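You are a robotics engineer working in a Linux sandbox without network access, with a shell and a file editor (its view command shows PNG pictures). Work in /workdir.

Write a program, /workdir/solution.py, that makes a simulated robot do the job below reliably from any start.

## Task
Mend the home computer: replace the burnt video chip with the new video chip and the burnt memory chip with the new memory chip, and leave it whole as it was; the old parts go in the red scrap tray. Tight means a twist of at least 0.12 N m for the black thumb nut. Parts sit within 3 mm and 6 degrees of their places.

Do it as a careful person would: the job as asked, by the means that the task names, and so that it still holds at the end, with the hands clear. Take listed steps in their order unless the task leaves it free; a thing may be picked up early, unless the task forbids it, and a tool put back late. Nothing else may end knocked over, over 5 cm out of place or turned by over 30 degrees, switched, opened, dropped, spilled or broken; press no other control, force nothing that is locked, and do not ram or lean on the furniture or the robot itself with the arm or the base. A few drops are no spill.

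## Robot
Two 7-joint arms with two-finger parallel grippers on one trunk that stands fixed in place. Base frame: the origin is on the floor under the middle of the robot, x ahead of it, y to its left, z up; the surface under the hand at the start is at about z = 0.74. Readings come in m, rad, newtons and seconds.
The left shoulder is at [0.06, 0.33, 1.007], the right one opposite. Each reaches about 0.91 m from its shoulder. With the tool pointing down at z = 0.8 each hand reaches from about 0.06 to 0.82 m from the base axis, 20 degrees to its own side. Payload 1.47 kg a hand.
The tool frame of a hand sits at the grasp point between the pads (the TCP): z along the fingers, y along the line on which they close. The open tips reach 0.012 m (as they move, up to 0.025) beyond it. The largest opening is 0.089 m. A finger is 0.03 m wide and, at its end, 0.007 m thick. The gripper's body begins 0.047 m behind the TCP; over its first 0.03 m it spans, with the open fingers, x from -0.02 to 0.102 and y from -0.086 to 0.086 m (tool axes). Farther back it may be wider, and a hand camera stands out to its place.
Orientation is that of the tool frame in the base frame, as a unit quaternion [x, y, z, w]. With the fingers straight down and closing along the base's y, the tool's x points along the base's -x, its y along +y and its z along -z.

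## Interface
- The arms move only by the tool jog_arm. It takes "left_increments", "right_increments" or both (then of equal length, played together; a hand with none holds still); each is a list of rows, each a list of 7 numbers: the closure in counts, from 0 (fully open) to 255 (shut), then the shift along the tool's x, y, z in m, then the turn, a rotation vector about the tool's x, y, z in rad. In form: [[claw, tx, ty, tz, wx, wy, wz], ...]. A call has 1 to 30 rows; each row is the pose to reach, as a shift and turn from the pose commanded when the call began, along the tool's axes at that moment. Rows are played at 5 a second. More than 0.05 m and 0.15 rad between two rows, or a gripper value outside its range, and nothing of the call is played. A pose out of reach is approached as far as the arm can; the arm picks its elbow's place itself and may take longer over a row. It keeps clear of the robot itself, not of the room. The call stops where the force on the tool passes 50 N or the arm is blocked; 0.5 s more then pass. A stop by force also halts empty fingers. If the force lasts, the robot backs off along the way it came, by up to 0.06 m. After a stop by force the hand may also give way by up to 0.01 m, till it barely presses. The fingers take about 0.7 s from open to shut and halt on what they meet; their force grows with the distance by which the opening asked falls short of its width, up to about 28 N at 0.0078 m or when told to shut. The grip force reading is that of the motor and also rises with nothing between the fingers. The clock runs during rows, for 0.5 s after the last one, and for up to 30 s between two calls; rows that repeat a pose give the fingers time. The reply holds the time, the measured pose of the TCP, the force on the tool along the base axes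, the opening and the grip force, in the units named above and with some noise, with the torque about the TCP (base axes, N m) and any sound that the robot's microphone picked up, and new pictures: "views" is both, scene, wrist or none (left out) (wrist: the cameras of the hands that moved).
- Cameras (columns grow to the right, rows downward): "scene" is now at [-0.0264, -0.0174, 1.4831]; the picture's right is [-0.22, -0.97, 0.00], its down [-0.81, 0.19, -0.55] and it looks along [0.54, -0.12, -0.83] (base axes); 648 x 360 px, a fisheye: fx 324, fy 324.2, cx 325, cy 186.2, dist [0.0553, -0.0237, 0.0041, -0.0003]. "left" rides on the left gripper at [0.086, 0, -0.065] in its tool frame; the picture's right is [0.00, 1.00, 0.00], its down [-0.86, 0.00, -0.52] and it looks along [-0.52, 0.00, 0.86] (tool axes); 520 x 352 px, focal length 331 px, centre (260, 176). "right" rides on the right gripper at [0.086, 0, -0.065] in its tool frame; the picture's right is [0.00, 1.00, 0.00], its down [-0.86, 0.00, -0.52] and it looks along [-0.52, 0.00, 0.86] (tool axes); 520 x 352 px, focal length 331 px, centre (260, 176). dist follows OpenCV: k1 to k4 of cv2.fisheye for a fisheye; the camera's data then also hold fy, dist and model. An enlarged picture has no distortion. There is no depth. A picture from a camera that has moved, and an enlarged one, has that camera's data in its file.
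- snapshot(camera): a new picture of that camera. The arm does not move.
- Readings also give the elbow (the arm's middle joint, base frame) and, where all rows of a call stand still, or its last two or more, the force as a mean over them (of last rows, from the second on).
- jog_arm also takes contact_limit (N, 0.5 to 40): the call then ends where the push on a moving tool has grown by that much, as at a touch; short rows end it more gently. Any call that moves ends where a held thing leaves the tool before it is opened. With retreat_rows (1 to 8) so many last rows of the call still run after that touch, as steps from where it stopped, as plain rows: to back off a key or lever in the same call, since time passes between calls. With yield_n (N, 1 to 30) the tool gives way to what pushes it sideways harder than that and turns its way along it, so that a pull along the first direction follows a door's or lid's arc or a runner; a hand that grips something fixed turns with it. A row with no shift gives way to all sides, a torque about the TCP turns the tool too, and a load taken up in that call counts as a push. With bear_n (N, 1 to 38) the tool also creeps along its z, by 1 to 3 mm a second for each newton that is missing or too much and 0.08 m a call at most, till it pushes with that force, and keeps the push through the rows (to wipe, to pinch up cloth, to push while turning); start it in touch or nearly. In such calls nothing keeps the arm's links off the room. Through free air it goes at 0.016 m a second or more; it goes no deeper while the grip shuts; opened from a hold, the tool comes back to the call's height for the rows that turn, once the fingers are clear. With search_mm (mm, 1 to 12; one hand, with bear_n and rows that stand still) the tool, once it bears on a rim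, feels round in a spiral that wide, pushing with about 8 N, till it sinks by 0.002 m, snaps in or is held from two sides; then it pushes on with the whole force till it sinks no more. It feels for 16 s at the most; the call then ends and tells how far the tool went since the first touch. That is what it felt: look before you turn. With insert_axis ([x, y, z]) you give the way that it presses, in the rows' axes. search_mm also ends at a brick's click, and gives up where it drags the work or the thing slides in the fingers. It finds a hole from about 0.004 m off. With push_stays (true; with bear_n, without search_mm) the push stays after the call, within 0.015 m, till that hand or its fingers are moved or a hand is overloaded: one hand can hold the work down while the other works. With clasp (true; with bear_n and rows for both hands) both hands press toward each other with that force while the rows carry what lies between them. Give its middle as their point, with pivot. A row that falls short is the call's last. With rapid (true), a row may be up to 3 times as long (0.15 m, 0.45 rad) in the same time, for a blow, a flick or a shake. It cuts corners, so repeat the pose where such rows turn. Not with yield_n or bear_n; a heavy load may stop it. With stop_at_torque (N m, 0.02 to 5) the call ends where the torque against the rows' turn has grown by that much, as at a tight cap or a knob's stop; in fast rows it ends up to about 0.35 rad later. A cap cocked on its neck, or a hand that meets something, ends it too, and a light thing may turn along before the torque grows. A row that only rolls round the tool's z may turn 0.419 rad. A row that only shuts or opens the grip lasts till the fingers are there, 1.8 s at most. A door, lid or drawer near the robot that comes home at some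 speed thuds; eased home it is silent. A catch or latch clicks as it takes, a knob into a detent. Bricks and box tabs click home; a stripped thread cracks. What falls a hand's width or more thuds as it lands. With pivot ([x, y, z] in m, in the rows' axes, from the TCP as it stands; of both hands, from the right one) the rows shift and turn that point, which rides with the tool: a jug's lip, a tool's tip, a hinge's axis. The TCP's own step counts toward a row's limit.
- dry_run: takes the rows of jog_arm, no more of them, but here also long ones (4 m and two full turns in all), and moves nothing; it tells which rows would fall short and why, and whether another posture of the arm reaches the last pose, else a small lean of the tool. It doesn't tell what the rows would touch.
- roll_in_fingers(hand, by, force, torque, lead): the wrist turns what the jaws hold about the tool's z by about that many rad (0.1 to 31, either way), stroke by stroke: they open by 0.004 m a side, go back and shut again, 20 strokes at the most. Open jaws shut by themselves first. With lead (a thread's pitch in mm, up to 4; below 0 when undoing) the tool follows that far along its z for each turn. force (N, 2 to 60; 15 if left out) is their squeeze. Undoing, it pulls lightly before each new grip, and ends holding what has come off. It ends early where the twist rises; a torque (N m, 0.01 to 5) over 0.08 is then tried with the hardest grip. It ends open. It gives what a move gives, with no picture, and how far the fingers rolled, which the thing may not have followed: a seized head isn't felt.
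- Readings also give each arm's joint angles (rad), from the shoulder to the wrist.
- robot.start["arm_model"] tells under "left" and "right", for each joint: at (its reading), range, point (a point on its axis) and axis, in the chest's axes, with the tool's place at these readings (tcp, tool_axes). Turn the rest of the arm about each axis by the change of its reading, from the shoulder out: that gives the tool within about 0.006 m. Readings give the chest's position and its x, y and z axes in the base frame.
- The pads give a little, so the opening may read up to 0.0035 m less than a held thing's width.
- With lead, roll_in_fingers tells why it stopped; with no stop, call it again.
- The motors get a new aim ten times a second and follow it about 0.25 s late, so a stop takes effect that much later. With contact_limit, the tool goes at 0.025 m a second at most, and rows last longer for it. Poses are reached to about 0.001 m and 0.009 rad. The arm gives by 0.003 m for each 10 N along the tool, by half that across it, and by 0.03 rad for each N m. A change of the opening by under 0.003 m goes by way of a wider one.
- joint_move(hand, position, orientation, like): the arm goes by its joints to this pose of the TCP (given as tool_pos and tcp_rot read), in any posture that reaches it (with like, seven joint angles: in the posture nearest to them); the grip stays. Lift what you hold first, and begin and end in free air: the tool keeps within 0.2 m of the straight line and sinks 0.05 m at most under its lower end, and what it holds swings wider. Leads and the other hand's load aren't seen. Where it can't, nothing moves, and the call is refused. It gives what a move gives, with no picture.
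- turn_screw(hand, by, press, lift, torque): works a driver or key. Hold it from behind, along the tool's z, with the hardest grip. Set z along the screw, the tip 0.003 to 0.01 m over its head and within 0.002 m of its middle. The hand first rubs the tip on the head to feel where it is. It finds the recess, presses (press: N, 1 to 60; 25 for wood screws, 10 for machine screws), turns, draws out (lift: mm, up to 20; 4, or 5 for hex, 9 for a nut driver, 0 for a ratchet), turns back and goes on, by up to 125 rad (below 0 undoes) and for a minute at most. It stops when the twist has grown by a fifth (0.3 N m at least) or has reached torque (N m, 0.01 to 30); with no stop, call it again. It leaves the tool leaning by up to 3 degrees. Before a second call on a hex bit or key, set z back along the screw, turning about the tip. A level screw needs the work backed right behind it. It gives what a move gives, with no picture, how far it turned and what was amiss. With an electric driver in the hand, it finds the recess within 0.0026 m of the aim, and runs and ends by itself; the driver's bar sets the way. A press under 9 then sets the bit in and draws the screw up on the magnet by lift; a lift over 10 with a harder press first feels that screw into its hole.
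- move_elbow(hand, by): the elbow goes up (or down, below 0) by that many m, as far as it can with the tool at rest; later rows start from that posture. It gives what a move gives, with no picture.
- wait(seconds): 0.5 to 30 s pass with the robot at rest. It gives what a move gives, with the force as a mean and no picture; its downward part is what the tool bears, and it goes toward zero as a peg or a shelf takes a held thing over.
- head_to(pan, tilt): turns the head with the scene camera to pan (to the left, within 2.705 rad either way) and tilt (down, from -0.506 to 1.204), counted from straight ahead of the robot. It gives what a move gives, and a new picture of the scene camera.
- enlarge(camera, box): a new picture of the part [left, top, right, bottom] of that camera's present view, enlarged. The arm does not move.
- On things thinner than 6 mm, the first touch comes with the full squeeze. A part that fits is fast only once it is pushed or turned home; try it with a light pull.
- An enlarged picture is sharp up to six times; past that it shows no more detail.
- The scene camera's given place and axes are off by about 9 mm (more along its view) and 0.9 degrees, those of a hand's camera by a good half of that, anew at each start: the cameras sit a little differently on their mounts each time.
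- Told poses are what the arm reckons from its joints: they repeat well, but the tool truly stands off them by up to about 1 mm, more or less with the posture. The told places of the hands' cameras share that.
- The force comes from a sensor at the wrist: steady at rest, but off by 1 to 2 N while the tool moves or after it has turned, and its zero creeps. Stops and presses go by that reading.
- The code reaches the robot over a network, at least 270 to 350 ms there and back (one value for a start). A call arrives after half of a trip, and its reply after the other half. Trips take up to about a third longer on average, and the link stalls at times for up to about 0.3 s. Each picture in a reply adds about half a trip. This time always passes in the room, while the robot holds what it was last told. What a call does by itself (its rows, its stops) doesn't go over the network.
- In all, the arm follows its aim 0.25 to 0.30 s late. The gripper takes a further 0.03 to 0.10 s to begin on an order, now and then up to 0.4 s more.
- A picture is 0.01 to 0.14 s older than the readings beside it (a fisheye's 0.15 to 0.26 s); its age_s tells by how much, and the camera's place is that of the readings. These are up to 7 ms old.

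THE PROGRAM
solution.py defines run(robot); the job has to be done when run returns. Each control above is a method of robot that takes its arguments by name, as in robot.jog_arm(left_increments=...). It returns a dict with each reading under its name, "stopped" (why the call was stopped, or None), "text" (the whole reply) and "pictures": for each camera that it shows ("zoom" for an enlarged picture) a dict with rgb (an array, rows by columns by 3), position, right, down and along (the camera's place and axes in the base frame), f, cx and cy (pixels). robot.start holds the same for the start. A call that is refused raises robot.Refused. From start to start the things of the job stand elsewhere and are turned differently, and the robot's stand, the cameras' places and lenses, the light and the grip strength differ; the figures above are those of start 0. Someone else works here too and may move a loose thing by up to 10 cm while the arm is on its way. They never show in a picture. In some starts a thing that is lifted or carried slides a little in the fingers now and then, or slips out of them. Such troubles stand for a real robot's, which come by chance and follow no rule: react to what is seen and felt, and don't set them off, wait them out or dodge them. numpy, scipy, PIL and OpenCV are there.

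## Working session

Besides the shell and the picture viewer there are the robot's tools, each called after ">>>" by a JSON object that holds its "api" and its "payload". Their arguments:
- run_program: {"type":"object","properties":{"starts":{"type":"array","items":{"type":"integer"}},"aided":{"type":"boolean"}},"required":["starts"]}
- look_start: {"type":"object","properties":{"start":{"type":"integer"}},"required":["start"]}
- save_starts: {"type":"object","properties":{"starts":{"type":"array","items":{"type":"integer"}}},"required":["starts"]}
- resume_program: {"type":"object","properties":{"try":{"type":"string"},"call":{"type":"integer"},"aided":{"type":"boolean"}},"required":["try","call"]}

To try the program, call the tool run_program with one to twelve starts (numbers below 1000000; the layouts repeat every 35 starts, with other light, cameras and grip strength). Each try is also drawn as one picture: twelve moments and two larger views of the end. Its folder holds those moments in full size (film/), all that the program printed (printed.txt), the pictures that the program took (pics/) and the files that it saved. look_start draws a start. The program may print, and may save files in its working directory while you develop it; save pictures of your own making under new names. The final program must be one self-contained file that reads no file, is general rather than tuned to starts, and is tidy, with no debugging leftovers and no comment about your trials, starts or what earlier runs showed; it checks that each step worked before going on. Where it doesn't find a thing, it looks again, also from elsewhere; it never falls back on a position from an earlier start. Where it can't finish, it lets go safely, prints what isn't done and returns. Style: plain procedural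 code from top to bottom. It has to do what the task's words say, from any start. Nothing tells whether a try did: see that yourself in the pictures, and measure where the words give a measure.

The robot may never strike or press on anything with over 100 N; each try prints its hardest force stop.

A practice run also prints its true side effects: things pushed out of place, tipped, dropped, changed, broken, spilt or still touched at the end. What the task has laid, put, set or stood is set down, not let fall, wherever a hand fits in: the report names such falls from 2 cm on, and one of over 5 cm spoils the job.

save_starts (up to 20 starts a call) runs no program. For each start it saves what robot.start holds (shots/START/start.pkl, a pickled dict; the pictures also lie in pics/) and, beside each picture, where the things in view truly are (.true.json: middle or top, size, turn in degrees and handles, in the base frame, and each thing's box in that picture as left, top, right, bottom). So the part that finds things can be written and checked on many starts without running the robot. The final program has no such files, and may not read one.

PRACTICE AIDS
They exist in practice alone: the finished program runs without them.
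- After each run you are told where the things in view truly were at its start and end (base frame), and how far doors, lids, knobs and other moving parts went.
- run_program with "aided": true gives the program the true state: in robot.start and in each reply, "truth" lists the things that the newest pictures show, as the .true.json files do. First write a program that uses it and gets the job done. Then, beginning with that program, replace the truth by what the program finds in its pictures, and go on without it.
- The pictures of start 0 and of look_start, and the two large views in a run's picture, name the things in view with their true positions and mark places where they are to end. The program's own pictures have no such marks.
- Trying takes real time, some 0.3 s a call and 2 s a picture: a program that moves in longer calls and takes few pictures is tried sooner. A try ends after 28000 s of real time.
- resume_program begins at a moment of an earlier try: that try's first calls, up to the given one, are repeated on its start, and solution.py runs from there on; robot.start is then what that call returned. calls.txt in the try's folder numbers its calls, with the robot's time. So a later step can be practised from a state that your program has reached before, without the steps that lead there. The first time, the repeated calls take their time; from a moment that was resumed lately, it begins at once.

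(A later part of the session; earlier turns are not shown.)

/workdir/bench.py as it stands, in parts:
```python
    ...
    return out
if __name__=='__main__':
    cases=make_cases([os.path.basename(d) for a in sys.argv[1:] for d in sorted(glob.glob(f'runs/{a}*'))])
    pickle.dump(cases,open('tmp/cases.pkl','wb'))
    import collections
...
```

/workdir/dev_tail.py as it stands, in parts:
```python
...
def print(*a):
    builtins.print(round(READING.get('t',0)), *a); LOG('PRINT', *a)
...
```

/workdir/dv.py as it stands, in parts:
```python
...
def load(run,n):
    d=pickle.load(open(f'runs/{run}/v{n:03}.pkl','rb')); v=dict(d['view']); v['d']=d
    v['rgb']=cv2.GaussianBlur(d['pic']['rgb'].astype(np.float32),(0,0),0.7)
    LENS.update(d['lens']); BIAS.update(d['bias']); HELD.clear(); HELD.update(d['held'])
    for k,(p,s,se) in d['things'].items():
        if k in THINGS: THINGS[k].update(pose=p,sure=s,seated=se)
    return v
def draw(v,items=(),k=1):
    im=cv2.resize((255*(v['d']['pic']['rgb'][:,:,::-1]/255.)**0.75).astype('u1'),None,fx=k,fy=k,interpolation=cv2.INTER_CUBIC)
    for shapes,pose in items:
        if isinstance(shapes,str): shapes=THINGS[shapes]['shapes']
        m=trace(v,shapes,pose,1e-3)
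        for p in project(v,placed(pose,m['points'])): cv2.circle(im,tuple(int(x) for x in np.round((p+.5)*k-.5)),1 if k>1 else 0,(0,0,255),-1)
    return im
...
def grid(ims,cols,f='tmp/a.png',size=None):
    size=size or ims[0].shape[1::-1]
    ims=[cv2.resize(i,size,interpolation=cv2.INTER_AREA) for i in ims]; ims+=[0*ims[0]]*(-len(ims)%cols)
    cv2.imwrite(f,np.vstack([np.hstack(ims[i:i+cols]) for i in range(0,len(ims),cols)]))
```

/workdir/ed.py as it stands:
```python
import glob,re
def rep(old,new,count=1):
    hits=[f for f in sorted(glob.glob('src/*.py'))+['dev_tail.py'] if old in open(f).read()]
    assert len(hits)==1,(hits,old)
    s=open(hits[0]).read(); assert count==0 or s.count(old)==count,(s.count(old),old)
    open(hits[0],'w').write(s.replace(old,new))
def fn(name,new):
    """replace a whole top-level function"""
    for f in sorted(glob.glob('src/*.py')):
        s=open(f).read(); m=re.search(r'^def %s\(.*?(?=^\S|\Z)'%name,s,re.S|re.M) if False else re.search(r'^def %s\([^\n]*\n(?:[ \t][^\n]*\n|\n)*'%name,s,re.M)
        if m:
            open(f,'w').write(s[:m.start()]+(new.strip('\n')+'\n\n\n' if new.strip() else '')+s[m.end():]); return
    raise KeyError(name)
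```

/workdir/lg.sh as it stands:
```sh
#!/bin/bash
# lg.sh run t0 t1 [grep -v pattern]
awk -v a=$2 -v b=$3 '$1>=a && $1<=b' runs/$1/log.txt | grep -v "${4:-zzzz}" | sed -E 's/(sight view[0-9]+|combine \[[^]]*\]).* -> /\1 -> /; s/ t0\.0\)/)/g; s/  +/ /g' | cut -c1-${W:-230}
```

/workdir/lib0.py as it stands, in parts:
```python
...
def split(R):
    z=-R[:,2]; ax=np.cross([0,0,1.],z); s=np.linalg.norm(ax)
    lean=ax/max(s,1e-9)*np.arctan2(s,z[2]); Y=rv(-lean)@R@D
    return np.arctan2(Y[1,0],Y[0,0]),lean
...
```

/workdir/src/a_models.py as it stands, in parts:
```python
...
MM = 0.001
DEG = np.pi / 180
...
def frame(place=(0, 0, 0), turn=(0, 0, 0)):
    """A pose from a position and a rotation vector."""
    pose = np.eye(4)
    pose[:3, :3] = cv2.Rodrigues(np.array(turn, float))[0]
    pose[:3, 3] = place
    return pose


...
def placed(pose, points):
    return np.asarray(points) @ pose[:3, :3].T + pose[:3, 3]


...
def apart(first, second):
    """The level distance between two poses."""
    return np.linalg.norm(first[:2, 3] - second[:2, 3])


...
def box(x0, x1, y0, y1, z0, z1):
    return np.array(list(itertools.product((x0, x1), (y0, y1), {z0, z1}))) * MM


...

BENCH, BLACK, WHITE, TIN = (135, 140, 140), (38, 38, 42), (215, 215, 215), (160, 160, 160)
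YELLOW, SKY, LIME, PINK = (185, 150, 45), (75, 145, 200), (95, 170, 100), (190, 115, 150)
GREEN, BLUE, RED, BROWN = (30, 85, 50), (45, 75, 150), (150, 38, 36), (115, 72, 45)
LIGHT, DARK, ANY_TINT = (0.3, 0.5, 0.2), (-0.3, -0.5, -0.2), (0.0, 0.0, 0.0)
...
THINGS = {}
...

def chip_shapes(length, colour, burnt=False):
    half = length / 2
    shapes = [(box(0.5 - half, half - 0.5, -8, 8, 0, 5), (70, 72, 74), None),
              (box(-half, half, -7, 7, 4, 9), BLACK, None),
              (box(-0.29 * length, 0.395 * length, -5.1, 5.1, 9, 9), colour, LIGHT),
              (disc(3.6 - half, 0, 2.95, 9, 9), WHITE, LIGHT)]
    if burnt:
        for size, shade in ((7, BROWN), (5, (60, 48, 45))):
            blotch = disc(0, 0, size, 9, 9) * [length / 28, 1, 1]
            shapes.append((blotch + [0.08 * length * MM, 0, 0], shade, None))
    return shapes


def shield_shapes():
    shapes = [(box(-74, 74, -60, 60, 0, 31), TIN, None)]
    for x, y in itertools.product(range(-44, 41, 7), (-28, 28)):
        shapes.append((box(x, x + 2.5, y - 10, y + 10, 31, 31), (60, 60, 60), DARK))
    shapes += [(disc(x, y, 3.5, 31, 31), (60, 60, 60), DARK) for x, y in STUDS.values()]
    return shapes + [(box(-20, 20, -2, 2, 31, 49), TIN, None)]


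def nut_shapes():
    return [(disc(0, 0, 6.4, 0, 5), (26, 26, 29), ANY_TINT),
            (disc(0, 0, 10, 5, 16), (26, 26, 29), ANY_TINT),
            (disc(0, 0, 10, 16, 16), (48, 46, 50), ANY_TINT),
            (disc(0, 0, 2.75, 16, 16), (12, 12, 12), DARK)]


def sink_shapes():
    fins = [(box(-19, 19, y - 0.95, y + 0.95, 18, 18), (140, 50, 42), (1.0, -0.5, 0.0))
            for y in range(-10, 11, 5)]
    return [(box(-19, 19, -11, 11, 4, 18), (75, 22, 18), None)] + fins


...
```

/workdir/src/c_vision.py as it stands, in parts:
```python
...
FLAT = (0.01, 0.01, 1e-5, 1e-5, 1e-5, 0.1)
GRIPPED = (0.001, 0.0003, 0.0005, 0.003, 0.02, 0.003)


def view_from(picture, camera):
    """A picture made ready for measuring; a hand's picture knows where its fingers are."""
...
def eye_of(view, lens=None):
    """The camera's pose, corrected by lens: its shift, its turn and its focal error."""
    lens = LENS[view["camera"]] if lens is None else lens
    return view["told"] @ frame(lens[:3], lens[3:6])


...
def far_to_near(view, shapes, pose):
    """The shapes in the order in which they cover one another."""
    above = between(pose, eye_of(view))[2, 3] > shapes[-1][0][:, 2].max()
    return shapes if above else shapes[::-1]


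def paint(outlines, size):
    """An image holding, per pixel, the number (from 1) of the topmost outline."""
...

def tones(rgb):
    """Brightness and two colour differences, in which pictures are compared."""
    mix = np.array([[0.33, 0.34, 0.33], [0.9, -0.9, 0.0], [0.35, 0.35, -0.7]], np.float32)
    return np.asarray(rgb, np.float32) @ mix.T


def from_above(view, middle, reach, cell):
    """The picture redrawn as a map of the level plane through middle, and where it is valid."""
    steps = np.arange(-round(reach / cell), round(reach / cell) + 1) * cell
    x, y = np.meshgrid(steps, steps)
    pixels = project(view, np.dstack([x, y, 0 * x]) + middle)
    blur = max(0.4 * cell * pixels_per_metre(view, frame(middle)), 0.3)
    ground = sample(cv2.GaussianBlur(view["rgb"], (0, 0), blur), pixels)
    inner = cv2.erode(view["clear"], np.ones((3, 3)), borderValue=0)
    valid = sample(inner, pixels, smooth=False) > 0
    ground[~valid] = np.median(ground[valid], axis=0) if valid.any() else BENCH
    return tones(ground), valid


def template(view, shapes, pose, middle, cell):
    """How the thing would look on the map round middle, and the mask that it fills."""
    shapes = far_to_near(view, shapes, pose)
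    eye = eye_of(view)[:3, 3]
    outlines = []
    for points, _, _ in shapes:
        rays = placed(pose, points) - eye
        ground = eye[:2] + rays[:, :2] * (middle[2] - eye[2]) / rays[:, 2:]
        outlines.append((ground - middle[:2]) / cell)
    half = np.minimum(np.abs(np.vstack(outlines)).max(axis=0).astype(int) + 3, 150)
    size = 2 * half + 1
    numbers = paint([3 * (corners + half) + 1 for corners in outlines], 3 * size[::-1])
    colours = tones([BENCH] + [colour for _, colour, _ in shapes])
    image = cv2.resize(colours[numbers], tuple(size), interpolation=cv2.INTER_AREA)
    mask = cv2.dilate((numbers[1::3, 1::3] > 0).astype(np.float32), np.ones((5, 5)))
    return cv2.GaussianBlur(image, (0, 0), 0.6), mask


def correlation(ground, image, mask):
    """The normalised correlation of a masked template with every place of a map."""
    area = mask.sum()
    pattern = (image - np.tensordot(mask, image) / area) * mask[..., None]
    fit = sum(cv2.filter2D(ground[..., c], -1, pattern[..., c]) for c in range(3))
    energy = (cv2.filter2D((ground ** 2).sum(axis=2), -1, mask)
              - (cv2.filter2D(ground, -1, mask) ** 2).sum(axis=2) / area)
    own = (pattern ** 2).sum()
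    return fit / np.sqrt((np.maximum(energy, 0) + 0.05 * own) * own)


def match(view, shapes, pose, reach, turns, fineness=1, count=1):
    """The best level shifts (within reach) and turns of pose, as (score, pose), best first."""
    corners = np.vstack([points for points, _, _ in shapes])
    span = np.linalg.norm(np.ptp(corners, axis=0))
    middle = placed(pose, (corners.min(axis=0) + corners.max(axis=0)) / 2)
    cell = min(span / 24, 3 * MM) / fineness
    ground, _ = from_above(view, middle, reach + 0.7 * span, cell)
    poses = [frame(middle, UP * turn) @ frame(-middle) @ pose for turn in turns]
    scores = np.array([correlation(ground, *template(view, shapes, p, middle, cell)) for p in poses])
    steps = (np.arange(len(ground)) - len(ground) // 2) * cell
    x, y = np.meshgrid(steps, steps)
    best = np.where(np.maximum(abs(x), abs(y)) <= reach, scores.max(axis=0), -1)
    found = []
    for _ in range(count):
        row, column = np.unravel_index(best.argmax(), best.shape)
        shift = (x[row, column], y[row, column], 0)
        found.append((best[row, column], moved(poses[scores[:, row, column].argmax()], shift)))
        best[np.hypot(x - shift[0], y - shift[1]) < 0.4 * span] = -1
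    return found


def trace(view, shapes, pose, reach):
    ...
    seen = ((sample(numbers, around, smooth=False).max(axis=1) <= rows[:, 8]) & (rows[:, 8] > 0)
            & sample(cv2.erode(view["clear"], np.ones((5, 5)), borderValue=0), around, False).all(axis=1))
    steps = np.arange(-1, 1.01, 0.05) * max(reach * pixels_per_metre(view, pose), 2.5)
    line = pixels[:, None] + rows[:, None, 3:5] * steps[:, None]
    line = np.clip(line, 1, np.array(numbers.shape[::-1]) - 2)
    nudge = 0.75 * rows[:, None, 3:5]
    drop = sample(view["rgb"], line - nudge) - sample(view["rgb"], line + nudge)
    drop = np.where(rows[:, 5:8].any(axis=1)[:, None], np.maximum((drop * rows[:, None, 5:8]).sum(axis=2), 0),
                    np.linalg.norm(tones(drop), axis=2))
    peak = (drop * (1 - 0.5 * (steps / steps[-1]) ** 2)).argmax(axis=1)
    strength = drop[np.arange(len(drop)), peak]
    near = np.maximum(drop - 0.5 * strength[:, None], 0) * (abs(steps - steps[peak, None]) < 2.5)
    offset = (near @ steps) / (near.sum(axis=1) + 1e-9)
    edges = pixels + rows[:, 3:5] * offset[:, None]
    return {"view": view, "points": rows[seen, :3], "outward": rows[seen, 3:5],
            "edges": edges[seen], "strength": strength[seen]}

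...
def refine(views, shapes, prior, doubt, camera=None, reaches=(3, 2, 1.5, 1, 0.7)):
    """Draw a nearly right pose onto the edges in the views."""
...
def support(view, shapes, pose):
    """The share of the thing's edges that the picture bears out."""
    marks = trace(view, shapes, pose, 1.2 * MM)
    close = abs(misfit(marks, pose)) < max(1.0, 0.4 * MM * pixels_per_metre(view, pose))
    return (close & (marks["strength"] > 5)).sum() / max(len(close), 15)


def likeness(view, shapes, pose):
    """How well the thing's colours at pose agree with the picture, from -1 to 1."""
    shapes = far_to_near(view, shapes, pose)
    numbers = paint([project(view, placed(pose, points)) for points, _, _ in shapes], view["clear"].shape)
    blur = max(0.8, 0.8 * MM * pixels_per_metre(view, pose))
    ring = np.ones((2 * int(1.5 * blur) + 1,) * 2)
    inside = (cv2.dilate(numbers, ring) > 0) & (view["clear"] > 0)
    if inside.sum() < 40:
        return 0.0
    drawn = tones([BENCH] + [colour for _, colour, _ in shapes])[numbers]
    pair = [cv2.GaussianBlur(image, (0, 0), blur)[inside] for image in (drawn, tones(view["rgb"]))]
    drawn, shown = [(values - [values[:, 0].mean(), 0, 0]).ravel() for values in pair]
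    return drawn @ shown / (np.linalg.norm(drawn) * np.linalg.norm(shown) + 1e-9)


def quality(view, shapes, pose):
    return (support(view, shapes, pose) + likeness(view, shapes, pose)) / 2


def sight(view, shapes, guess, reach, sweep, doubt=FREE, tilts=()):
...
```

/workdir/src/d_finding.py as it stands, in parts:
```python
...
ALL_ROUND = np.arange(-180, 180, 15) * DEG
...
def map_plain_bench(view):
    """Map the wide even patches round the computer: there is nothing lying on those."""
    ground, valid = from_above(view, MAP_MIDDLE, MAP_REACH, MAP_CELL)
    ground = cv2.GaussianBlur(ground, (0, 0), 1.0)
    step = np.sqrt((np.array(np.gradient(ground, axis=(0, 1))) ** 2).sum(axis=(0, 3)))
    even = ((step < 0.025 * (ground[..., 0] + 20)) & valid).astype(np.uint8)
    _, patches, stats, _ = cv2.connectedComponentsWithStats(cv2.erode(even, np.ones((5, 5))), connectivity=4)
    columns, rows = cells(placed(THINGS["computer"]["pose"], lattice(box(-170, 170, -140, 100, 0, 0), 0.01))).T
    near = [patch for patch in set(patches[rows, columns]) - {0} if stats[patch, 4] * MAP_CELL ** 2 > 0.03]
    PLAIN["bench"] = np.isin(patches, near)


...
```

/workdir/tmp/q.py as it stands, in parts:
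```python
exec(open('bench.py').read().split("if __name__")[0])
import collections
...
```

```bash
cd /workdir && cp -r src tmp/src_v1 && python3 - <<'E'
from ed import *
fn('tones','''
def tones(rgb):
    """Brightness and two colour differences, on a scale on which light and shade only add."""
    return np.log(np.asarray(rgb, np.float32) + 25) @ TONE_MIX
''')
rep('''GRIPPED = (0.001, 0.0003, 0.0005, 0.003, 0.02, 0.003)
''','''GRIPPED = (0.001, 0.0003, 0.0005, 0.003, 0.02, 0.003)
TONE_MIX = np.array([[0.33, 0.34, 0.33], [0.9, -0.9, 0.0], [0.35, 0.35, -0.7]], np.float32).T
RIM_WEIGHT = 0.3
''')
rep("np.linalg.norm(tones(drop), axis=2)","np.linalg.norm(drop @ TONE_MIX, axis=2)")
rep("step < 0.025 * (ground[..., 0] + 20)","step < 0.025")
fn('template','''
def template(view, shapes, pose, middle, cell):
    """How the thing would look on the map round middle, and how much each tone there counts.

    Of the rim round the thing only the brightness counts, for it may lie on any colour.
    """
    shapes = far_to_near(view, shapes, pose)
    eye = eye_of(view)[:3, 3]
    outlines = []
    for points, _, _ in shapes:
        rays = placed(pose, points) - eye
        ground = eye[:2] + rays[:, :2] * (middle[2] - eye[2]) / rays[:, 2:]
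        outlines.append((ground - middle[:2]) / cell)
    half = np.minimum(np.abs(np.vstack(outlines)).max(axis=0).astype(int) + 3, 150)
    size = 2 * half + 1
    numbers = paint([3 * (corners + half) + 1 for corners in outlines], 3 * size[::-1])
    colours = np.array([(*BACKGROUND, 0)] + [(*colour, 1) for _, colour, _ in shapes], np.float32)
    image = cv2.resize(colours[numbers], tuple(size), interpolation=cv2.INTER_AREA)
    cover = image[..., 3] ** 2
    rim = RIM_WEIGHT * cv2.dilate(cover, np.ones((5, 5)))
    return tones(cv2.GaussianBlur(image[..., :3], (0, 0), 0.6)), np.dstack([np.maximum(cover, rim), cover, cover])
''')
fn('correlation','''
def correlation(ground, image, weights):
    """How well a weighted template agrees with every place of a map, from -1 to 1."""
    area = weights[..., 0].sum()
    image[..., 0] -= (weights * image)[..., 0].sum() / area
    fit = sum(cv2.filter2D(ground[..., c], -1, (weights * image)[..., c]) for c in range(3))
    energy = (cv2.filter2D(ground[..., 0] ** 2, -1, weights[..., 0])
              - cv2.filter2D(ground[..., 0], -1, weights[..., 0]) ** 2 / area
              + cv2.filter2D((ground[..., 1:] ** 2).sum(axis=2), -1, weights[..., 1]))
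    return 2 * fit / (energy + (weights * image ** 2).sum())
''')
fn('likeness','''
def likeness(view, shapes, pose):
    """How well the thing's colours at pose agree with the picture, from -1 to 1.

    Brightness is taken relative to its neighbourhood, so that glare and shadows matter little.
    """
    middle = middle_of(shapes, pose)
    cell = max(span_of(shapes) / 150, 0.7 * MM)
    drawn, weights = template(view, shapes, pose, middle, cell)
    half = np.array(drawn.shape[:2]) // 2
    window = tuple(slice(half.max() - side, half.max() + side + 1) for side in half)
    shown, valid = (layer[window] for layer in from_above(view, middle, half.max() * cell, cell))
    weights = weights * valid[..., None]
    for image in (drawn, shown):
        level = cv2.blur(weights[..., 0] * image[..., 0], (31, 31))
        image[..., 0] -= level / (cv2.blur(weights[..., 0], (31, 31)) + 1e-6)
    power = (weights * drawn ** 2).sum() * (weights * shown ** 2).sum()
    return (weights * drawn * shown).sum() / np.sqrt(power + 1e-6)
''')
rep('''    corners = np.vstack([points for points, _, _ in shapes])
    span = np.linalg.norm(np.ptp(corners, axis=0))
    middle = placed(pose, (corners.min(axis=0) + corners.max(axis=0)) / 2)
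''','''    span, middle = span_of(shapes), middle_of(shapes, pose)
''')
rep('''def chip_shapes(''','''def corners_of(shapes):
    return np.vstack([points for points, _, _ in shapes])


def span_of(shapes):
    return np.linalg.norm(np.ptp(corners_of(shapes), axis=0))


def middle_of(shapes, pose):
    return placed(pose, (corners_of(shapes).min(axis=0) + corners_of(shapes).max(axis=0)) / 2)


def chip_shapes(''')
rep("BENCH, BLACK, WHITE, TIN = (135, 140, 140), (38, 38, 42), (215, 215, 215), (160, 160, 160)","BACKGROUND, BLACK, WHITE, TIN = (110, 110, 110), (42, 42, 43), (205, 205, 200), (160, 160, 158)")
rep("YELLOW, SKY, LIME, PINK = (185, 150, 45), (75, 145, 200), (95, 170, 100), (190, 115, 150)","YELLOW, SKY, LIME, PINK = (150, 128, 36), (72, 122, 162), (85, 150, 90), (190, 115, 140)")
rep("GREEN, BLUE, RED, BROWN = (30, 85, 50), (45, 75, 150), (150, 38, 36), (115, 72, 45)","GREEN, BLUE, RED, BROWN = (30, 85, 50), (45, 70, 115), (122, 36, 32), (78, 54, 36)")
rep("(5, (60, 48, 45))","(5, (48, 41, 36))")
rep("(60, 60, 60), DARK","(80, 80, 78), DARK",0)
rep("(140, 50, 42)","(125, 48, 38)"); rep("(75, 22, 18)","(58, 20, 16)")
rep("(26, 26, 29)","(24, 24, 25)",0); rep("(48, 46, 50)","(36, 35, 37)"); rep("(12, 12, 12)","(8, 8, 8)")
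rep("if valid.any() else BENCH","if valid.any() else BACKGROUND")
E
cat > tmp/b1.py <<'E'
exec(open('bench.py').read().split("if __name__")[0])
import collections,random
cv2.setNumThreads(1)
for a in sys.argv[1:]: exec(a)
cases=pickle.load(open('tmp/cases.pkl','rb')); random.seed(1); random.shuffle(cases)
res=collections.defaultdict(list)
for run,n,k,p,cam,ppm,held in cases:
    kind='scene' if cam=='scene' else 'near' if ppm>2 else 'far'
    if held or len(res[k,kind])>=6: continue
    v=load(run,n); s=THINGS[k]['shapes']; turns=[0] if 'nut' in k else ALL_ROUND
    if kind!='scene' and support(v,s,refine([v],s,p,FLAT))<0.6: continue
    g=frame(p[:3,3]+[0.01,-0.012,0]); 
    f=match(v,s,g,{'scene':0.25,'far':0.15,'near':0.03}[kind],turns,count=4)
    ok=[apart(x[1],p)<(0.015 if cam=='scene' else 0.006) for x in f]
    res[k,kind].append('%d:%.2f/%.2f'%(ok.index(True),f[ok.index(True)][0],f[ok.index(False)][0]) if any(ok) else 'X(%s,%d)'%(run[9:],n))
for k in sorted(res): print(k,' '.join(res[k]))
E
(python3 tmp/b1.py RIM_WEIGHT=0.3 > tmp/o1.txt &  python3 tmp/b1.py RIM_WEIGHT=0.08 > tmp/o2.txt; wait); cat tmp/o1.txt; echo; cat tmp/o2.txt
```

```text
('burnt memory chip', 'far') 0:0.56/0.42
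('burnt memory chip', 'near') 0:0.50/0.46 0:0.42/0.18 0:0.59/0.21
('burnt memory chip', 'scene') X(24,155) X(24,74) X(17,37) X(24,116) X(12,107) X(17,160)
('burnt video chip', 'far') X(17,124) X(17,47) 0:0.66/0.44 0:0.66/0.44 0:0.48/0.46 0:0.48/0.46
('burnt video chip', 'near') 0:0.46/0.39 X(24,129) 0:0.64/0.39 0:0.64/0.36 0:0.46/0.40 0:0.62/0.37
('burnt video chip', 'scene') X(17,52) 2:0.46/0.50 X(24,134) X(24,114) X(24,154) X(17,213)
('chip pad', 'far') 0:0.96/0.60 0:0.96/0.58 0:0.95/0.59 0:0.96/0.60 0:0.96/0.57 0:0.96/0.59
('chip pad', 'near') 0:0.85/0.62 0:0.86/0.51
('clock board', 'far') X(24,165) X(24,83) X(17,84) X(17,140) X(17,61) X(12,72)
('clock board', 'near') 0:0.59/0.49 0:0.59/0.49 0:0.69/0.25
('clock board', 'scene') 0:0.73/0.71 1:0.70/0.71 0:0.72/0.51 0:0.72/0.71 0:0.71/0.51 0:0.75/0.73
('heat sink', 'far') 0:0.90/0.84
('heat sink', 'near') 0:0.87/0.55 0:0.88/0.66 0:0.88/0.66 0:0.88/0.67 0:0.93/0.52 0:0.87/0.66
('heat sink', 'scene') 0:0.95/0.46 0:0.95/0.47 0:0.95/0.48 0:0.95/0.46 0:0.95/0.46 0:0.95/0.47
('near nut', 'far') 0:0.86/0.45 0:0.68/0.40 0:0.85/0.39 0:0.80/0.38 3:0.54/0.62 0:0.88/0.38
('near nut', 'near') 0:0.86/0.23 0:0.45/0.40 1:0.32/0.45 0:0.52/0.40 0:0.61/0.38 0:0.50/0.43
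('near nut', 'scene') 0:0.78/0.46 1:0.91/0.91 1:0.78/0.82 0:0.78/0.46 1:0.80/0.81 0:0.83/0.77
('new memory chip', 'far') 0:0.85/0.65 0:0.86/0.69 0:0.88/0.60 0:0.85/0.66 0:0.87/0.68 0:0.85/0.65
('new memory chip', 'near') 0:0.86/0.56 0:0.83/0.55 0:0.83/0.51 0:0.71/0.42
('new memory chip', 'scene') 0:0.92/0.73 0:0.90/0.72 0:0.90/0.72 1:0.61/0.84 0:0.93/0.75 0:0.94/0.75
('new video chip', 'far') 0:0.57/0.48 0:0.76/0.42 0:0.80/0.56 0:0.75/0.42 0:0.76/0.42 0:0.88/0.58
('new video chip', 'near') 0:0.71/0.47 0:0.69/0.41 0:0.69/0.42 0:0.78/0.36 0:0.84/0.51 0:0.84/0.53
('new video chip', 'scene') 0:0.63/0.45 0:0.55/0.50 0:0.93/0.54 0:0.63/0.45 0:0.75/0.47 0:0.58/0.44
('scrap tray', 'far') 0:0.92/0.76 0:0.96/0.77 0:0.93/0.65 0:0.94/0.62 0:0.80/0.63 0:0.90/0.58
('scrap tray', 'near') 0:0.93/-1.00 0:0.95/-1.00
('shield', 'far') X(17,106) X(24,102) 0:0.20/0.12 X(17,81) 0:0.34/0.19 X(24,80)
('shield', 'scene') 0:0.19/0.16 2:0.19/0.27 2:0.17/0.26 0:0.18/0.16 2:0.18/0.27 2:0.17/0.25

('burnt memory chip', 'far') 0:0.60/0.40
('burnt memory chip', 'near') 0:0.61/0.47 0:0.42/0.17 0:0.60/0.22
('burnt memory chip', 'scene') X(24,155) X(24,74) X(17,37) X(24,116) 1:0.46/0.46 X(17,160)
('burnt video chip', 'far') 0:0.50/0.45 0:0.50/0.45 0:0.75/0.44 0:0.75/0.45 0:0.53/0.48 0:0.53/0.47
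('burnt video chip', 'near') 0:0.49/0.44 0:0.45/0.39 0:0.77/0.38 0:0.67/0.37 0:0.49/0.44 0:0.70/0.39
('burnt video chip', 'scene') X(17,52) 0:0.48/0.45 X(24,134) X(24,114) X(24,154) X(17,213)
('chip pad', 'far') 0:0.97/0.61 0:0.97/0.58 0:0.97/0.60 0:0.97/0.60 0:0.97/0.58 0:0.98/0.60
('chip pad', 'near') 0:0.86/0.63 0:0.86/0.51
('clock board', 'far') 3:0.68/0.75 1:0.72/0.74 2:0.67/0.75 2:0.67/0.75 2:0.68/0.75 3:0.63/0.70
('clock board', 'near') 0:0.69/0.54 0:0.69/0.53 0:0.69/0.29
('clock board', 'scene') 0:0.82/0.71 0:0.82/0.71 0:0.82/0.57 0:0.82/0.71 0:0.83/0.55 0:0.84/0.74
('heat sink', 'far') 0:0.93/0.85
('heat sink', 'near') 0:0.86/0.57 0:0.90/0.68 0:0.89/0.69 0:0.90/0.66 0:0.93/0.53 0:0.89/0.67
('heat sink', 'scene') 0:0.95/0.46 0:0.95/0.46 0:0.95/0.48 0:0.95/0.46 0:0.95/0.46 0:0.95/0.47
('near nut', 'far') 0:0.80/0.39 0:0.57/0.31 0:0.76/0.53 0:0.70/0.32 3:0.44/0.49 0:0.81/0.54
('near nut', 'near') 0:0.75/0.20 0:0.43/0.28 1:0.33/0.34 0:0.47/0.33 0:0.55/0.31 0:0.46/0.31
('near nut', 'scene') 0:0.68/0.37 0:0.85/0.85 1:0.68/0.69 0:0.69/0.38 0:0.69/0.68 0:0.72/0.64
('new memory chip', 'far') 0:0.87/0.70 0:0.89/0.74 0:0.89/0.63 0:0.87/0.71 0:0.88/0.72 0:0.87/0.70
('new memory chip', 'near') 0:0.87/0.56 0:0.88/0.55 0:0.84/0.52 0:0.80/0.44
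('new memory chip', 'scene') 0:0.94/0.74 0:0.92/0.73 0:0.92/0.74 1:0.62/0.84 0:0.93/0.76 0:0.94/0.75
('new video chip', 'far') 0:0.58/0.49 0:0.83/0.44 0:0.81/0.57 0:0.83/0.45 0:0.83/0.44 0:0.90/0.60
('new video chip', 'near') 0:0.76/0.49 0:0.74/0.42 0:0.75/0.44 0:0.80/0.43 0:0.84/0.51 0:0.85/0.53
('new video chip', 'scene') 0:0.70/0.43 0:0.53/0.51 0:0.93/0.55 0:0.70/0.43 0:0.74/0.48 0:0.65/0.44
('scrap tray', 'far') 0:0.92/0.77 0:0.96/0.77 0:0.93/0.66 0:0.94/0.62 0:0.80/0.64 0:0.90/0.59
('scrap tray', 'near') 0:0.94/-1.00 0:0.95/-1.00
('shield', 'far') X(17,106) X(24,102) 0:0.17/0.12 X(17,81) 0:0.31/0.18 X(24,80)
('shield', 'scene') 1:0.13/0.15 X(24,93) X(17,188) 2:0.12/0.15 X(24,184) X(17,211)
```

```bash
cd /workdir && python3 - <<'E'
from ed import *
rep('''    colours = np.array([(*BACKGROUND, 0)] + [(*colour, 1) for _, colour, _ in shapes], np.float32)
    image = cv2.resize(colours[numbers], tuple(size), interpolation=cv2.INTER_AREA)
    cover = image[..., 3] ** 2
    rim = RIM_WEIGHT * cv2.dilate(cover, np.ones((5, 5)))
''','''    colours = np.array([(*(colour or BACKGROUND), colour is not None)
                        for colour in [None] + [shape[1] for shape in shapes]], np.float32)
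    image = cv2.resize(colours[numbers], tuple(size), interpolation=cv2.INTER_AREA)
    cover = image[..., 3] ** 2
    rim = RIM_WEIGHT * cv2.dilate(cover, np.ones((5, 5)))
''')
rep("RIM_WEIGHT = 0.3","RIM_WEIGHT = 0.1")
rep("0, 5), (70, 72, 74), None)","0, 5), None, None)")
rep('''    shapes = [(box(-74, 74, -60, 60, 0, 31), TIN, None)]
''','''    shapes = [(box(-74, 74, -60, 60, 0, 31), None, None)]
    shapes += [(box(-52, 50, y - 16, y + 16, 31, 31), TIN, None) for y in (-28, 28)]
''')
rep("(box(-20, 20, -2, 2, 31, 49), TIN, None)","(box(-20, 20, -2, 2, 31, 49), None, None)")
rep("cell = min(span / 24, 3 * MM) / fineness","cell = min(span / 24, 2 * MM) / fineness")
E
cat > tmp/b1.py <<'E'
exec(open('bench.py').read().split("if __name__")[0])
import collections,random
cv2.setNumThreads(1)
for a in sys.argv[1:]: exec(a)
cases=pickle.load(open('tmp/cases.pkl','rb')); random.seed(1); random.shuffle(cases)
res=collections.defaultdict(list)
for run,n,k,p,cam,ppm,held in cases:
    kind='scene' if cam=='scene' else 'near' if ppm>2 else 'far'
    if held or len(res[k,kind])>=6 or (kind=='scene')!=SC: continue
    v=load(run,n); s=THINGS[k]['shapes']; turns=[0] if 'nut' in k else ALL_ROUND
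    if kind!='scene' and support(v,s,refine([v],s,p,FLAT))<0.6: continue
    if k=='burnt memory chip' and p[2,3]>0.75 and THINGS['clock board']['seated']: continue
    g=frame(p[:3,3]+[0.01,-0.012,0]); 
    f=match(v,s,g,{'scene':0.25,'far':0.15,'near':0.03}[kind],turns,count=8 if kind!='near' else 3)
    f=[match(v,s,x[1],4*MM,[0] if 'nut' in k else np.arange(-2,3)*4*DEG,2)[0] for x in f if x[0]>0]
    f=sorted([(likeness(v,s,x[1]),x[1],x[0]) for x in f],key=lambda x:-x[0]-x[2])
    ok=[any(apart(x[1],c[3])<(0.015 if cam=='scene' else 0.006) for c in cases if c[:3]==(run,n,k)) for x in f]
    S=lambda x:'%d,%d'%(100*x[0],100*x[2])
    res[k,kind].append('%d:%s/%s'%(ok.index(True),S(f[ok.index(True)]),S(f[ok.index(False)]) if not all(ok) else '') if any(ok) else 'X(%s,%d)'%(run[9:],n))
for k in sorted(res):
    if res[k]: print(k,' '.join(res[k]))
E
time (python3 tmp/b1.py SC=True > tmp/o1.txt &  python3 tmp/b1.py SC=False > tmp/o2.txt; wait); cat tmp/o1.txt; echo; cat tmp/o2.txt
```

```text
('burnt memory chip', 'scene') 0:66,67/40,43 0:67,68/33,46 0:66,67/33,46 0:67,68/36,41 0:48,51/31,43 0:48,51/39,41
('burnt video chip', 'scene') 0:57,52/43,42 0:72,72/43,42 0:58,60/45,46 0:58,60/45,46 0:58,60/45,46 0:56,52/44,43
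('clock board', 'scene') 0:89,89/67,67 0:88,87/66,66 0:89,89/57,58 0:89,88/67,67 0:88,88/55,57 0:86,86/65,69
('heat sink', 'scene') 0:93,94/67,55 0:94,94/68,55 0:93,92/69,55 0:94,94/68,55 0:94,94/68,55 0:94,93/70,55
('near nut', 'scene') 0:59,57/27,29 0:78,75/39,35 0:66,64/55,44 0:60,58/28,29 0:66,63/55,44 0:58,56/59,54
('new memory chip', 'scene') 0:92,93/68,72 0:88,89/69,70 0:88,89/69,70 3:58,57/85,86 0:87,88/73,70 0:91,91/73,72
('new video chip', 'scene') 0:82,81/50,48 1:51,49/59,57 0:88,89/58,59 0:82,81/50,48 0:89,78/56,50 0:75,76/47,50
('shield', 'scene') 0:87,86/31,21 0:83,72/32,22 0:85,78/30,23 0:87,86/31,21 0:83,72/32,22 0:86,78/30,23

('burnt memory chip', 'far') 0:75,76/35,42
('burnt memory chip', 'near') 0:70,71/33,42 0:70,68/27,25 0:72,73/20,23
('burnt video chip', 'far') X(17,124) 0:50,50/49,46 0:85,86/43,44 0:84,85/42,43 0:61,62/56,49 0:62,62/56,49
('burnt video chip', 'near') X(17,207) 0:55,54/54,46 0:84,83/26,34 0:85,85/45,39 0:60,53/51,45 0:82,82/47,42
('chip pad', 'far') 0:97,97/66,63 0:97,97/72,54 0:97,97/66,63 0:97,97/66,63 0:97,97/64,60 0:97,97/66,63
('chip pad', 'near') 0:90,83/74,71 0:87,84/62,54
('clock board', 'far') 0:74,72/64,68 0:78,77/65,68 0:73,70/61,69 0:72,69/63,69 0:73,71/63,68 0:67,68/63,63
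('clock board', 'near') 0:68,69/48,56 0:67,68/48,56 0:68,66/54,33
('heat sink', 'far') 0:92,91/92,82
('heat sink', 'near') 0:88,86/68,60 0:86,85/72,70 0:88,87/74,73 0:88,86/71,69 0:89,89/67,58 0:87,85/73,71
('near nut', 'far') 0:75,72/17,21 0:68,54/28,29 0:71,69/35,36 0:73,67/35,33 0:48,40/35,33 0:75,72/32,33
('near nut', 'near') 0:74,64/18,23 0:65,47/23,19 0:60,41/31,25 0:71,55/33,23 0:74,61/36,24 0:67,51/28,22
('new memory chip', 'far') 0:90,89/70,70 0:90,91/71,70 0:88,89/61,54 0:89,89/70,70 0:90,91/68,67 0:90,89/70,70
('new memory chip', 'near') 0:85,87/54,49 0:86,86/54,44 0:88,88/52,45 0:83,84/42,42
('new video chip', 'far') 0:85,57/56,28 0:91,90/47,46 0:90,85/64,60 0:90,90/48,46 0:91,91/47,46 0:91,92/61,60
('new video chip', 'near') 0:90,89/54,46 0:90,89/44,44 0:89,88/46,45 0:90,88/54,50 0:96,96/56,53 0:94,94/56,54
('scrap tray', 'far') 0:96,92/84,84 0:97,95/84,88 0:92,91/72,66 0:98,94/77,66 0:90,80/75,67 0:90,89/66,59
('scrap tray', 'near') 0:97,94/ 0:97,95/
('shield', 'far') 0:83,75/39,14 0:86,81/33,12 0:76,51/33,13 0:84,73/37,15 X(12,31) 0:88,83/32,11
real	0m49.551s
user	1m36.943s
sys	0m0.193s
```

```bash
cd /workdir && cat > tmp/q.py <<'E'
exec(open('dv.py').read())
ims=[]
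for r,n in (('17',124),('17',207),('12',31),('24',129),('24',165),('17',84)):
    v=load('012_start'+r,n); ims.append(draw(v))
grid(ims,3,size=(520,352))
E
python3 tmp/q.py
```

```text
(no output)
```

View /workdir/tmp/a.png

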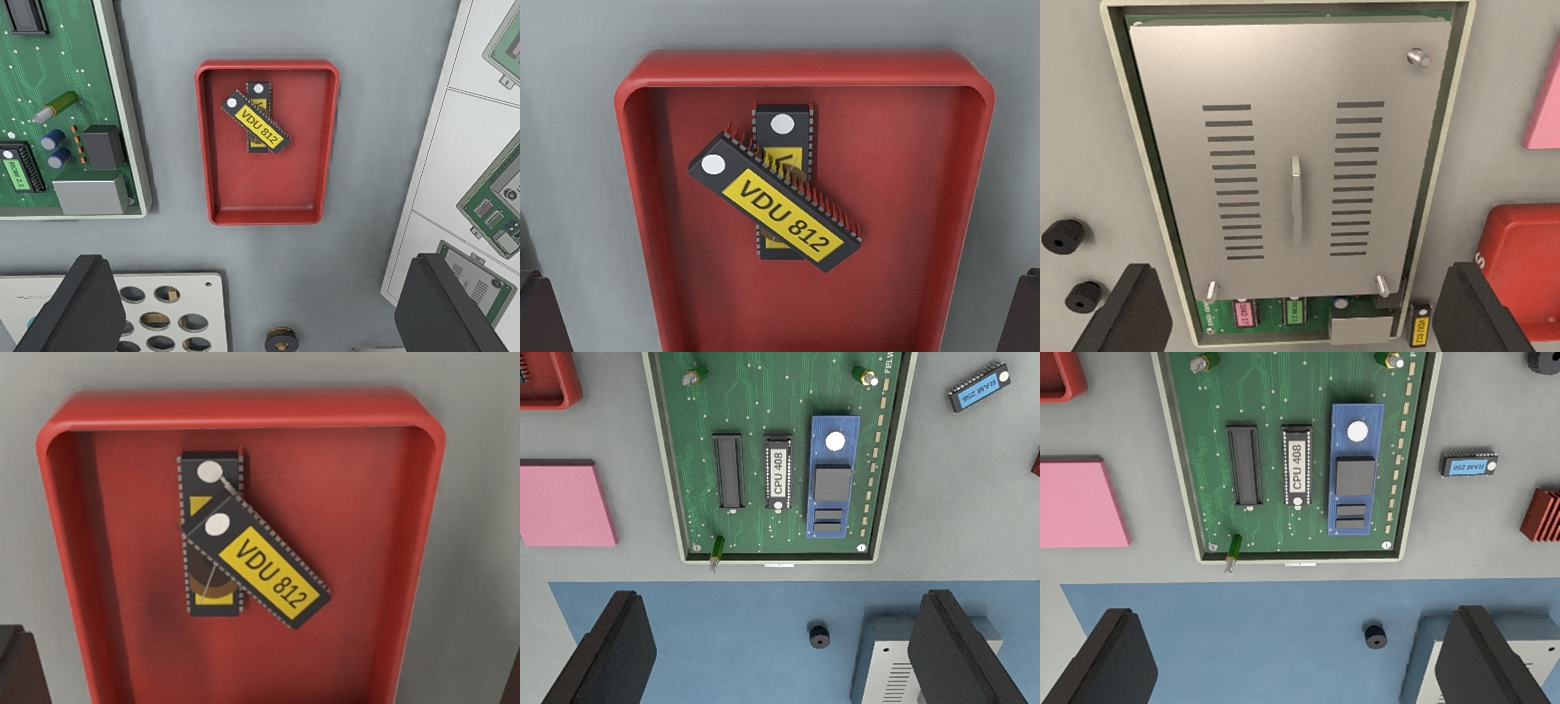

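```bash
cd /workdir && grep -h '!!' runs/012_start*/log.txt | cut -c1-200 | head -30; awk '$1>=422 && $1<=436' runs/012_start17/moves.txt | cut -c1-220; sed -n 428,434p runs/012_start17/calls.txt | cut -c1-200
```

```text
1369.3  !! 751 stopped in row 5 (left hand): the held thing left the tool; the commanded pose is now the measured one
1374.1  !! 753 stopped in row 1 (left hand): the held thing left the tool; the commanded pose is now the measured one
1395.4  !! 768 left hand out of reach, approached as far as the arm can: row 5 (row 5: joint 1 at its end (1 is at the shoulder); short by 0.022 m and 0.0 rad)
 699.1  !! 355 stops so far: 1, the hardest at 50 N | stopped in row 1 (left hand): the force on the tool passed its limit at 50 N (the readings are from after the stop); the commanded pose is now the
 847.5  !! 432 stops so far: 2, the hardest at 50 N | stopped in row 18 (left hand): the force on the tool passed its limit at 50 N (the readings are from after the stop); the commanded pose is now th
1530.5  !! 800 right hand out of reach, approached as far as the arm can: row 16 (row 16: the arm is stretched; short by 0.008 m and 0.07 rad) | stops so far: 2, the hardest at 50 N
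1036.6  !! 497 left hand out of reach, approached as far as the arm can: row 7 (row 7: the arm is stretched; short by 0.009 m and 0.052 rad)
1041.1  !! 498 left hand out of reach, approached as far as the arm can: row 1 (row 1: the arm is stretched; short by 0.012 m and 0.052 rad)
1174.9  !! 564 left hand out of reach, approached as far as the arm can: row 7 (row 7: the arm is stretched; short by 0.006 m and 0.035 rad)
1178.8  !! 565 left hand out of reach, approached as far as the arm can: row 1 (row 1: the arm is stretched; short by 0.009 m and 0.035 rad)
1312.6  !! 633 left hand out of reach, approached as far as the arm can: row 7 (row 7: the arm is stretched; short by 0.009 m and 0.052 rad)
1316.5  !! 634 left hand out of reach, approached as far as the arm can: row 1 (row 1: the arm is stretched; short by 0.012 m and 0.035 rad)
1446.1  !! 697 left hand out of reach, approached as far as the arm can: row 7 (row 7: the arm is stretched; short by 0.006 m and 0.035 rad)
1449.8  !! 698 left hand out of reach, approached as far as the arm can: row 1 (row 1: the arm is stretched; short by 0.011 m and 0.035 rad)
1640.8  !! 796 left hand out of reach, approached as far as the arm can: row 7 (row 7: the arm is stretched; short by 0.009 m and 0.052 rad)
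1645.3  !! 797 left hand out of reach, approached as far as the arm can: row 1 (row 1: the arm is stretched; short by 0.013 m and 0.052 rad)
422 826.7 l 17 0  (741.5 -27.1 909.5 y-91.1 t-15.0) F [-1.2, -0.7, 0.0] Mz 0.04 op 0.0888 0.0 j7 -1.248 stops so far: 1, the hardest at 50 N
425 834.0 l 16 0  (305.0 525.3 1000.7 y-90.5 t-0.3) F [-1.1, -0.3, 0.5] Mz -0.02 op 0.0888 0.0 j7 -1.611 stops so far: 1, the hardest at 50 N
426 837.7 r 14 0  (702.5 -87.3 817.1 y90.2 t-0.6) F [0.0, -0.5, 0.3] Mz 0.01 op 0.0888 0.0 j7 -1.527 stops so far: 1, the hardest at 50 N
427 839.5 r 1 0  (702.4 -87.1 800.9 y90.2 t-0.5) F [0.0, -0.4, -0.1] Mz 0.0 op 0.0888 0.0 j7 -1.536 stops so far: 1, the hardest at 50 N
430 843.8 r 1 0  (702.0 -86.2 816.3 y90.2 t-0.4) F [0.0, -0.6, -0.3] Mz 0.01 op 0.0888 0.0 j7 -1.529 stops so far: 1, the hardest at 50 N
431 847.5 r 14 0  (299.9 -520.0 1000.8 y90.2 t-0.3) F [-0.2, -0.6, 0.1] Mz 0.0 op 0.0888 0.1 j7 -2.58 stops so far: 1, the hardest at 50 N
432 852.6 l 18 0  (885.9 57.6 812.3 y-44.6 t-65.9) F [-9.2, -2.1, -1.0] Mz 0.42 op 0.0864 0.0 j7 -0.393 stops so far: 2, the hardest at 50 N | stopped in row 18 (left hand): the force on the tool passed its limit at 50 N
433 857.9 l 18 0  (301.6 525.1 999.3 y-90.4 t-0.1) F [-0.8, -0.3, 0.9] Mz -0.02 op 0.0888 0.0 j7 -1.613 stops so far: 2, the hardest at 50 N
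434 862.3 r 14 0  (733.0 -111.0 805.1 y90.1 t-0.5) F [0.0, -0.4, -0.3] Mz 0.0 op 0.0888 0.1 j7 -1.492 stops so far: 2, the hardest at 50 N
428 840.8 s wait
429 841.1 s enlarge
430 843.8 s jog_arm
431 847.5 s jog_arm
432 852.6 s jog_arm
433 857.9 s jog_arm
434 862.3 s jog_arm
```

```bash
cd /workdir && awk '($1>=745 && $1<=755)||$1==768' runs/012_start12/moves.txt | cut -c1-200; awk '$1>=799 && $1<=800' runs/012_start17/moves.txt | cut -c1-150;  awk '$1>=495 && $1<=499' runs/012_start24/moves.txt | cut -c1-150; W=250 ./lg.sh 012_start12 1340 1380
```

```text
745 1362.9 l 1 169  (699.4 247.2 768.8 y-71.4 t-0.4) F [0.1, -0.2, -0.1] Mz 0.0 op 0.0297 0.0 j7 -0.62 
746 1364.0 l 1 169  (698.3 246.6 767.3 y-71.4 t-0.2) F [-0.4, 0.1, -0.1] Mz 0.0 op 0.0297 0.1 j7 -0.623 
747 1365.1 l 1 169  (698.5 246.5 768.3 y-71.4 t-0.2) F [-0.2, 0.0, -0.1] Mz -0.01 op 0.0297 0.1 j7 -0.625 
748 1366.3 l 1 255  (698.6 247.8 768.4 y-71.4 t-0.2) F [-0.2, 0.0, -0.1] Mz 0.0 op 0.0196 27.9 j7 -0.625 
749 1367.8 l 1 255 {'contact_limit': 20} (699.1 247.2 783.5 y-71.4 t0.0) F [-0.2, 0.0, -0.5] Mz -0.01 op 0.0196 27.9 j7 -0.63 
750 1369.3 l 3 255  (698.6 247.5 835.5 y-71.4 t-0.2) F [-0.1, 0.1, -0.6] Mz -0.01 op 0.0196 27.5 j7 -0.658 
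751 1372.2 l 5 255  (712.4 129.5 834.9 y-89.8 t-0.4) F [-0.1, 0.2, -0.2] Mz 0.0 op 0.0 22.5 j7 -0.888 stopped in row 5 (left hand): the held thing left the tool; the commanded pose is now the measured
753 1375.2 l 1 255  (712.3 129.7 834.5 y-89.8 t-0.4) F [0.1, 0.1, -0.1] Mz 0.01 op 0.0 22.6 j7 -0.888 stopped in row 1 (left hand): the held thing left the tool; the commanded pose is now the measured
754 1377.2 l 1 255  (712.1 128.9 847.2 y-89.8 t-0.4) F [-0.3, 0.3, 0.1] Mz 0.0 op 0.0 23.0 j7 -0.894 
755 1378.8 l 1 0  (712.4 129.7 865.8 y-89.8 t-0.2) F [0.0, -0.3, -0.2] Mz 0.0 op 0.0889 0.0 j7 -0.902 
768 1397.5 l 5 0  (728.3 90.7 834.3 y-30.0 t-1.4) F [-0.3, 0.6, 0.0] Mz -0.02 op 0.0889 0.2 j7 0.164 left hand out of reach, approached as far as the arm can: row 5 (row 5: joint 1 at its end (1 is at
799 1530.5 r 1 0  (701.1 -87.2 824.6 y30.1 t-0.3) F [0.0, -0.2, 1.1] Mz 0.02 op 0.0888 0.1 j7 -0.562 stops so far: 2, the hardest at 50 N
800 1534.7 r 16 0  (880.5 -3.5 822.8 y100.7 t-63.7) F [-1.1, -1.8, 1.1] Mz 0.22 op 0.0888 0.0 j7 -1.709 right hand out of reach, approached as far as 
497 1041.1 l 7 0  (882.2 -3.4 833.7 y-101.7 t-63.3) F [0.7, 0.1, -0.3] Mz -0.04 op 0.0887 0.0 j7 -1.655 left hand out of reach, approached as far as t
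498 1043.0 l 1 0  (883.0 -1.6 829.3 y-102.0 t-64.2) F [1.0, -0.1, -1.3] Mz -0.05 op 0.0887 0.0 j7 -1.55 left hand out of reach, approached as far as t
499 1048.9 l 18 0  (300.4 518.3 1001.0 y-90.0 t-0.2) F [-0.1, -0.4, -1.0] Mz 0.0 op 0.0887 0.1 j7 -2.152 
1345.3 candidates [view113] [..] [0] -> [(914.8 526.7 740.0 y0.0) (707.6 239.6 740.0 y0.0) (1019.0 212.5 740.0 y0.0) (981.1 522.6 740.0 y0.0)] 
1350.0 sight view114 -> (700.6 245.5 741.9 y0.6 t1.6) sup 0.70 like 0.64 
1354.6 sight view115 -> (697.6 246.4 742.9 y-2.1 t14.0) sup 0.79 like 0.85 
1354.6 combine [view114 view115] -> (698.0 246.8 739.2 y2.5 t1.9) 0.64/0.62 0.66/0.81 
1354.6 combine [view114 view115] -> (698.8 247.1 740.0 y18.7) 0.55/0.61 0.65/0.79 
1354.6 examine far left nut (707.6 239.6 740.0 y0.0) -> (698.8 247.1 740.0 y18.7) T[[698 247 748] y-36.0 t0 z[0.74, 0.756]] T[[512 -38 748] y-158.0 t0 z[0.74, 0.756]] 
1354.6 plan_proper_grip far left nut -> [left (698.8 247.1 768.0 y-71.3 t-0.0) 0.0200] 
1367.8 take far left nut [..] -> None (-0.4 -0.5 28.3 y-90.2 t-0.2) op 0.0196 cpu3.2
1369.3 !! 751 stopped in row 5 (left hand): the held thing left the tool; the commanded pose is now the measured one
1374.1 PRINT Setback: the far left nut slipped out of the fingers
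1374.1 >>> fit far left nut call 752 real 1557
1374.1 !! 753 stopped in row 1 (left hand): the held thing left the tool; the commanded pose is now the measured one
```

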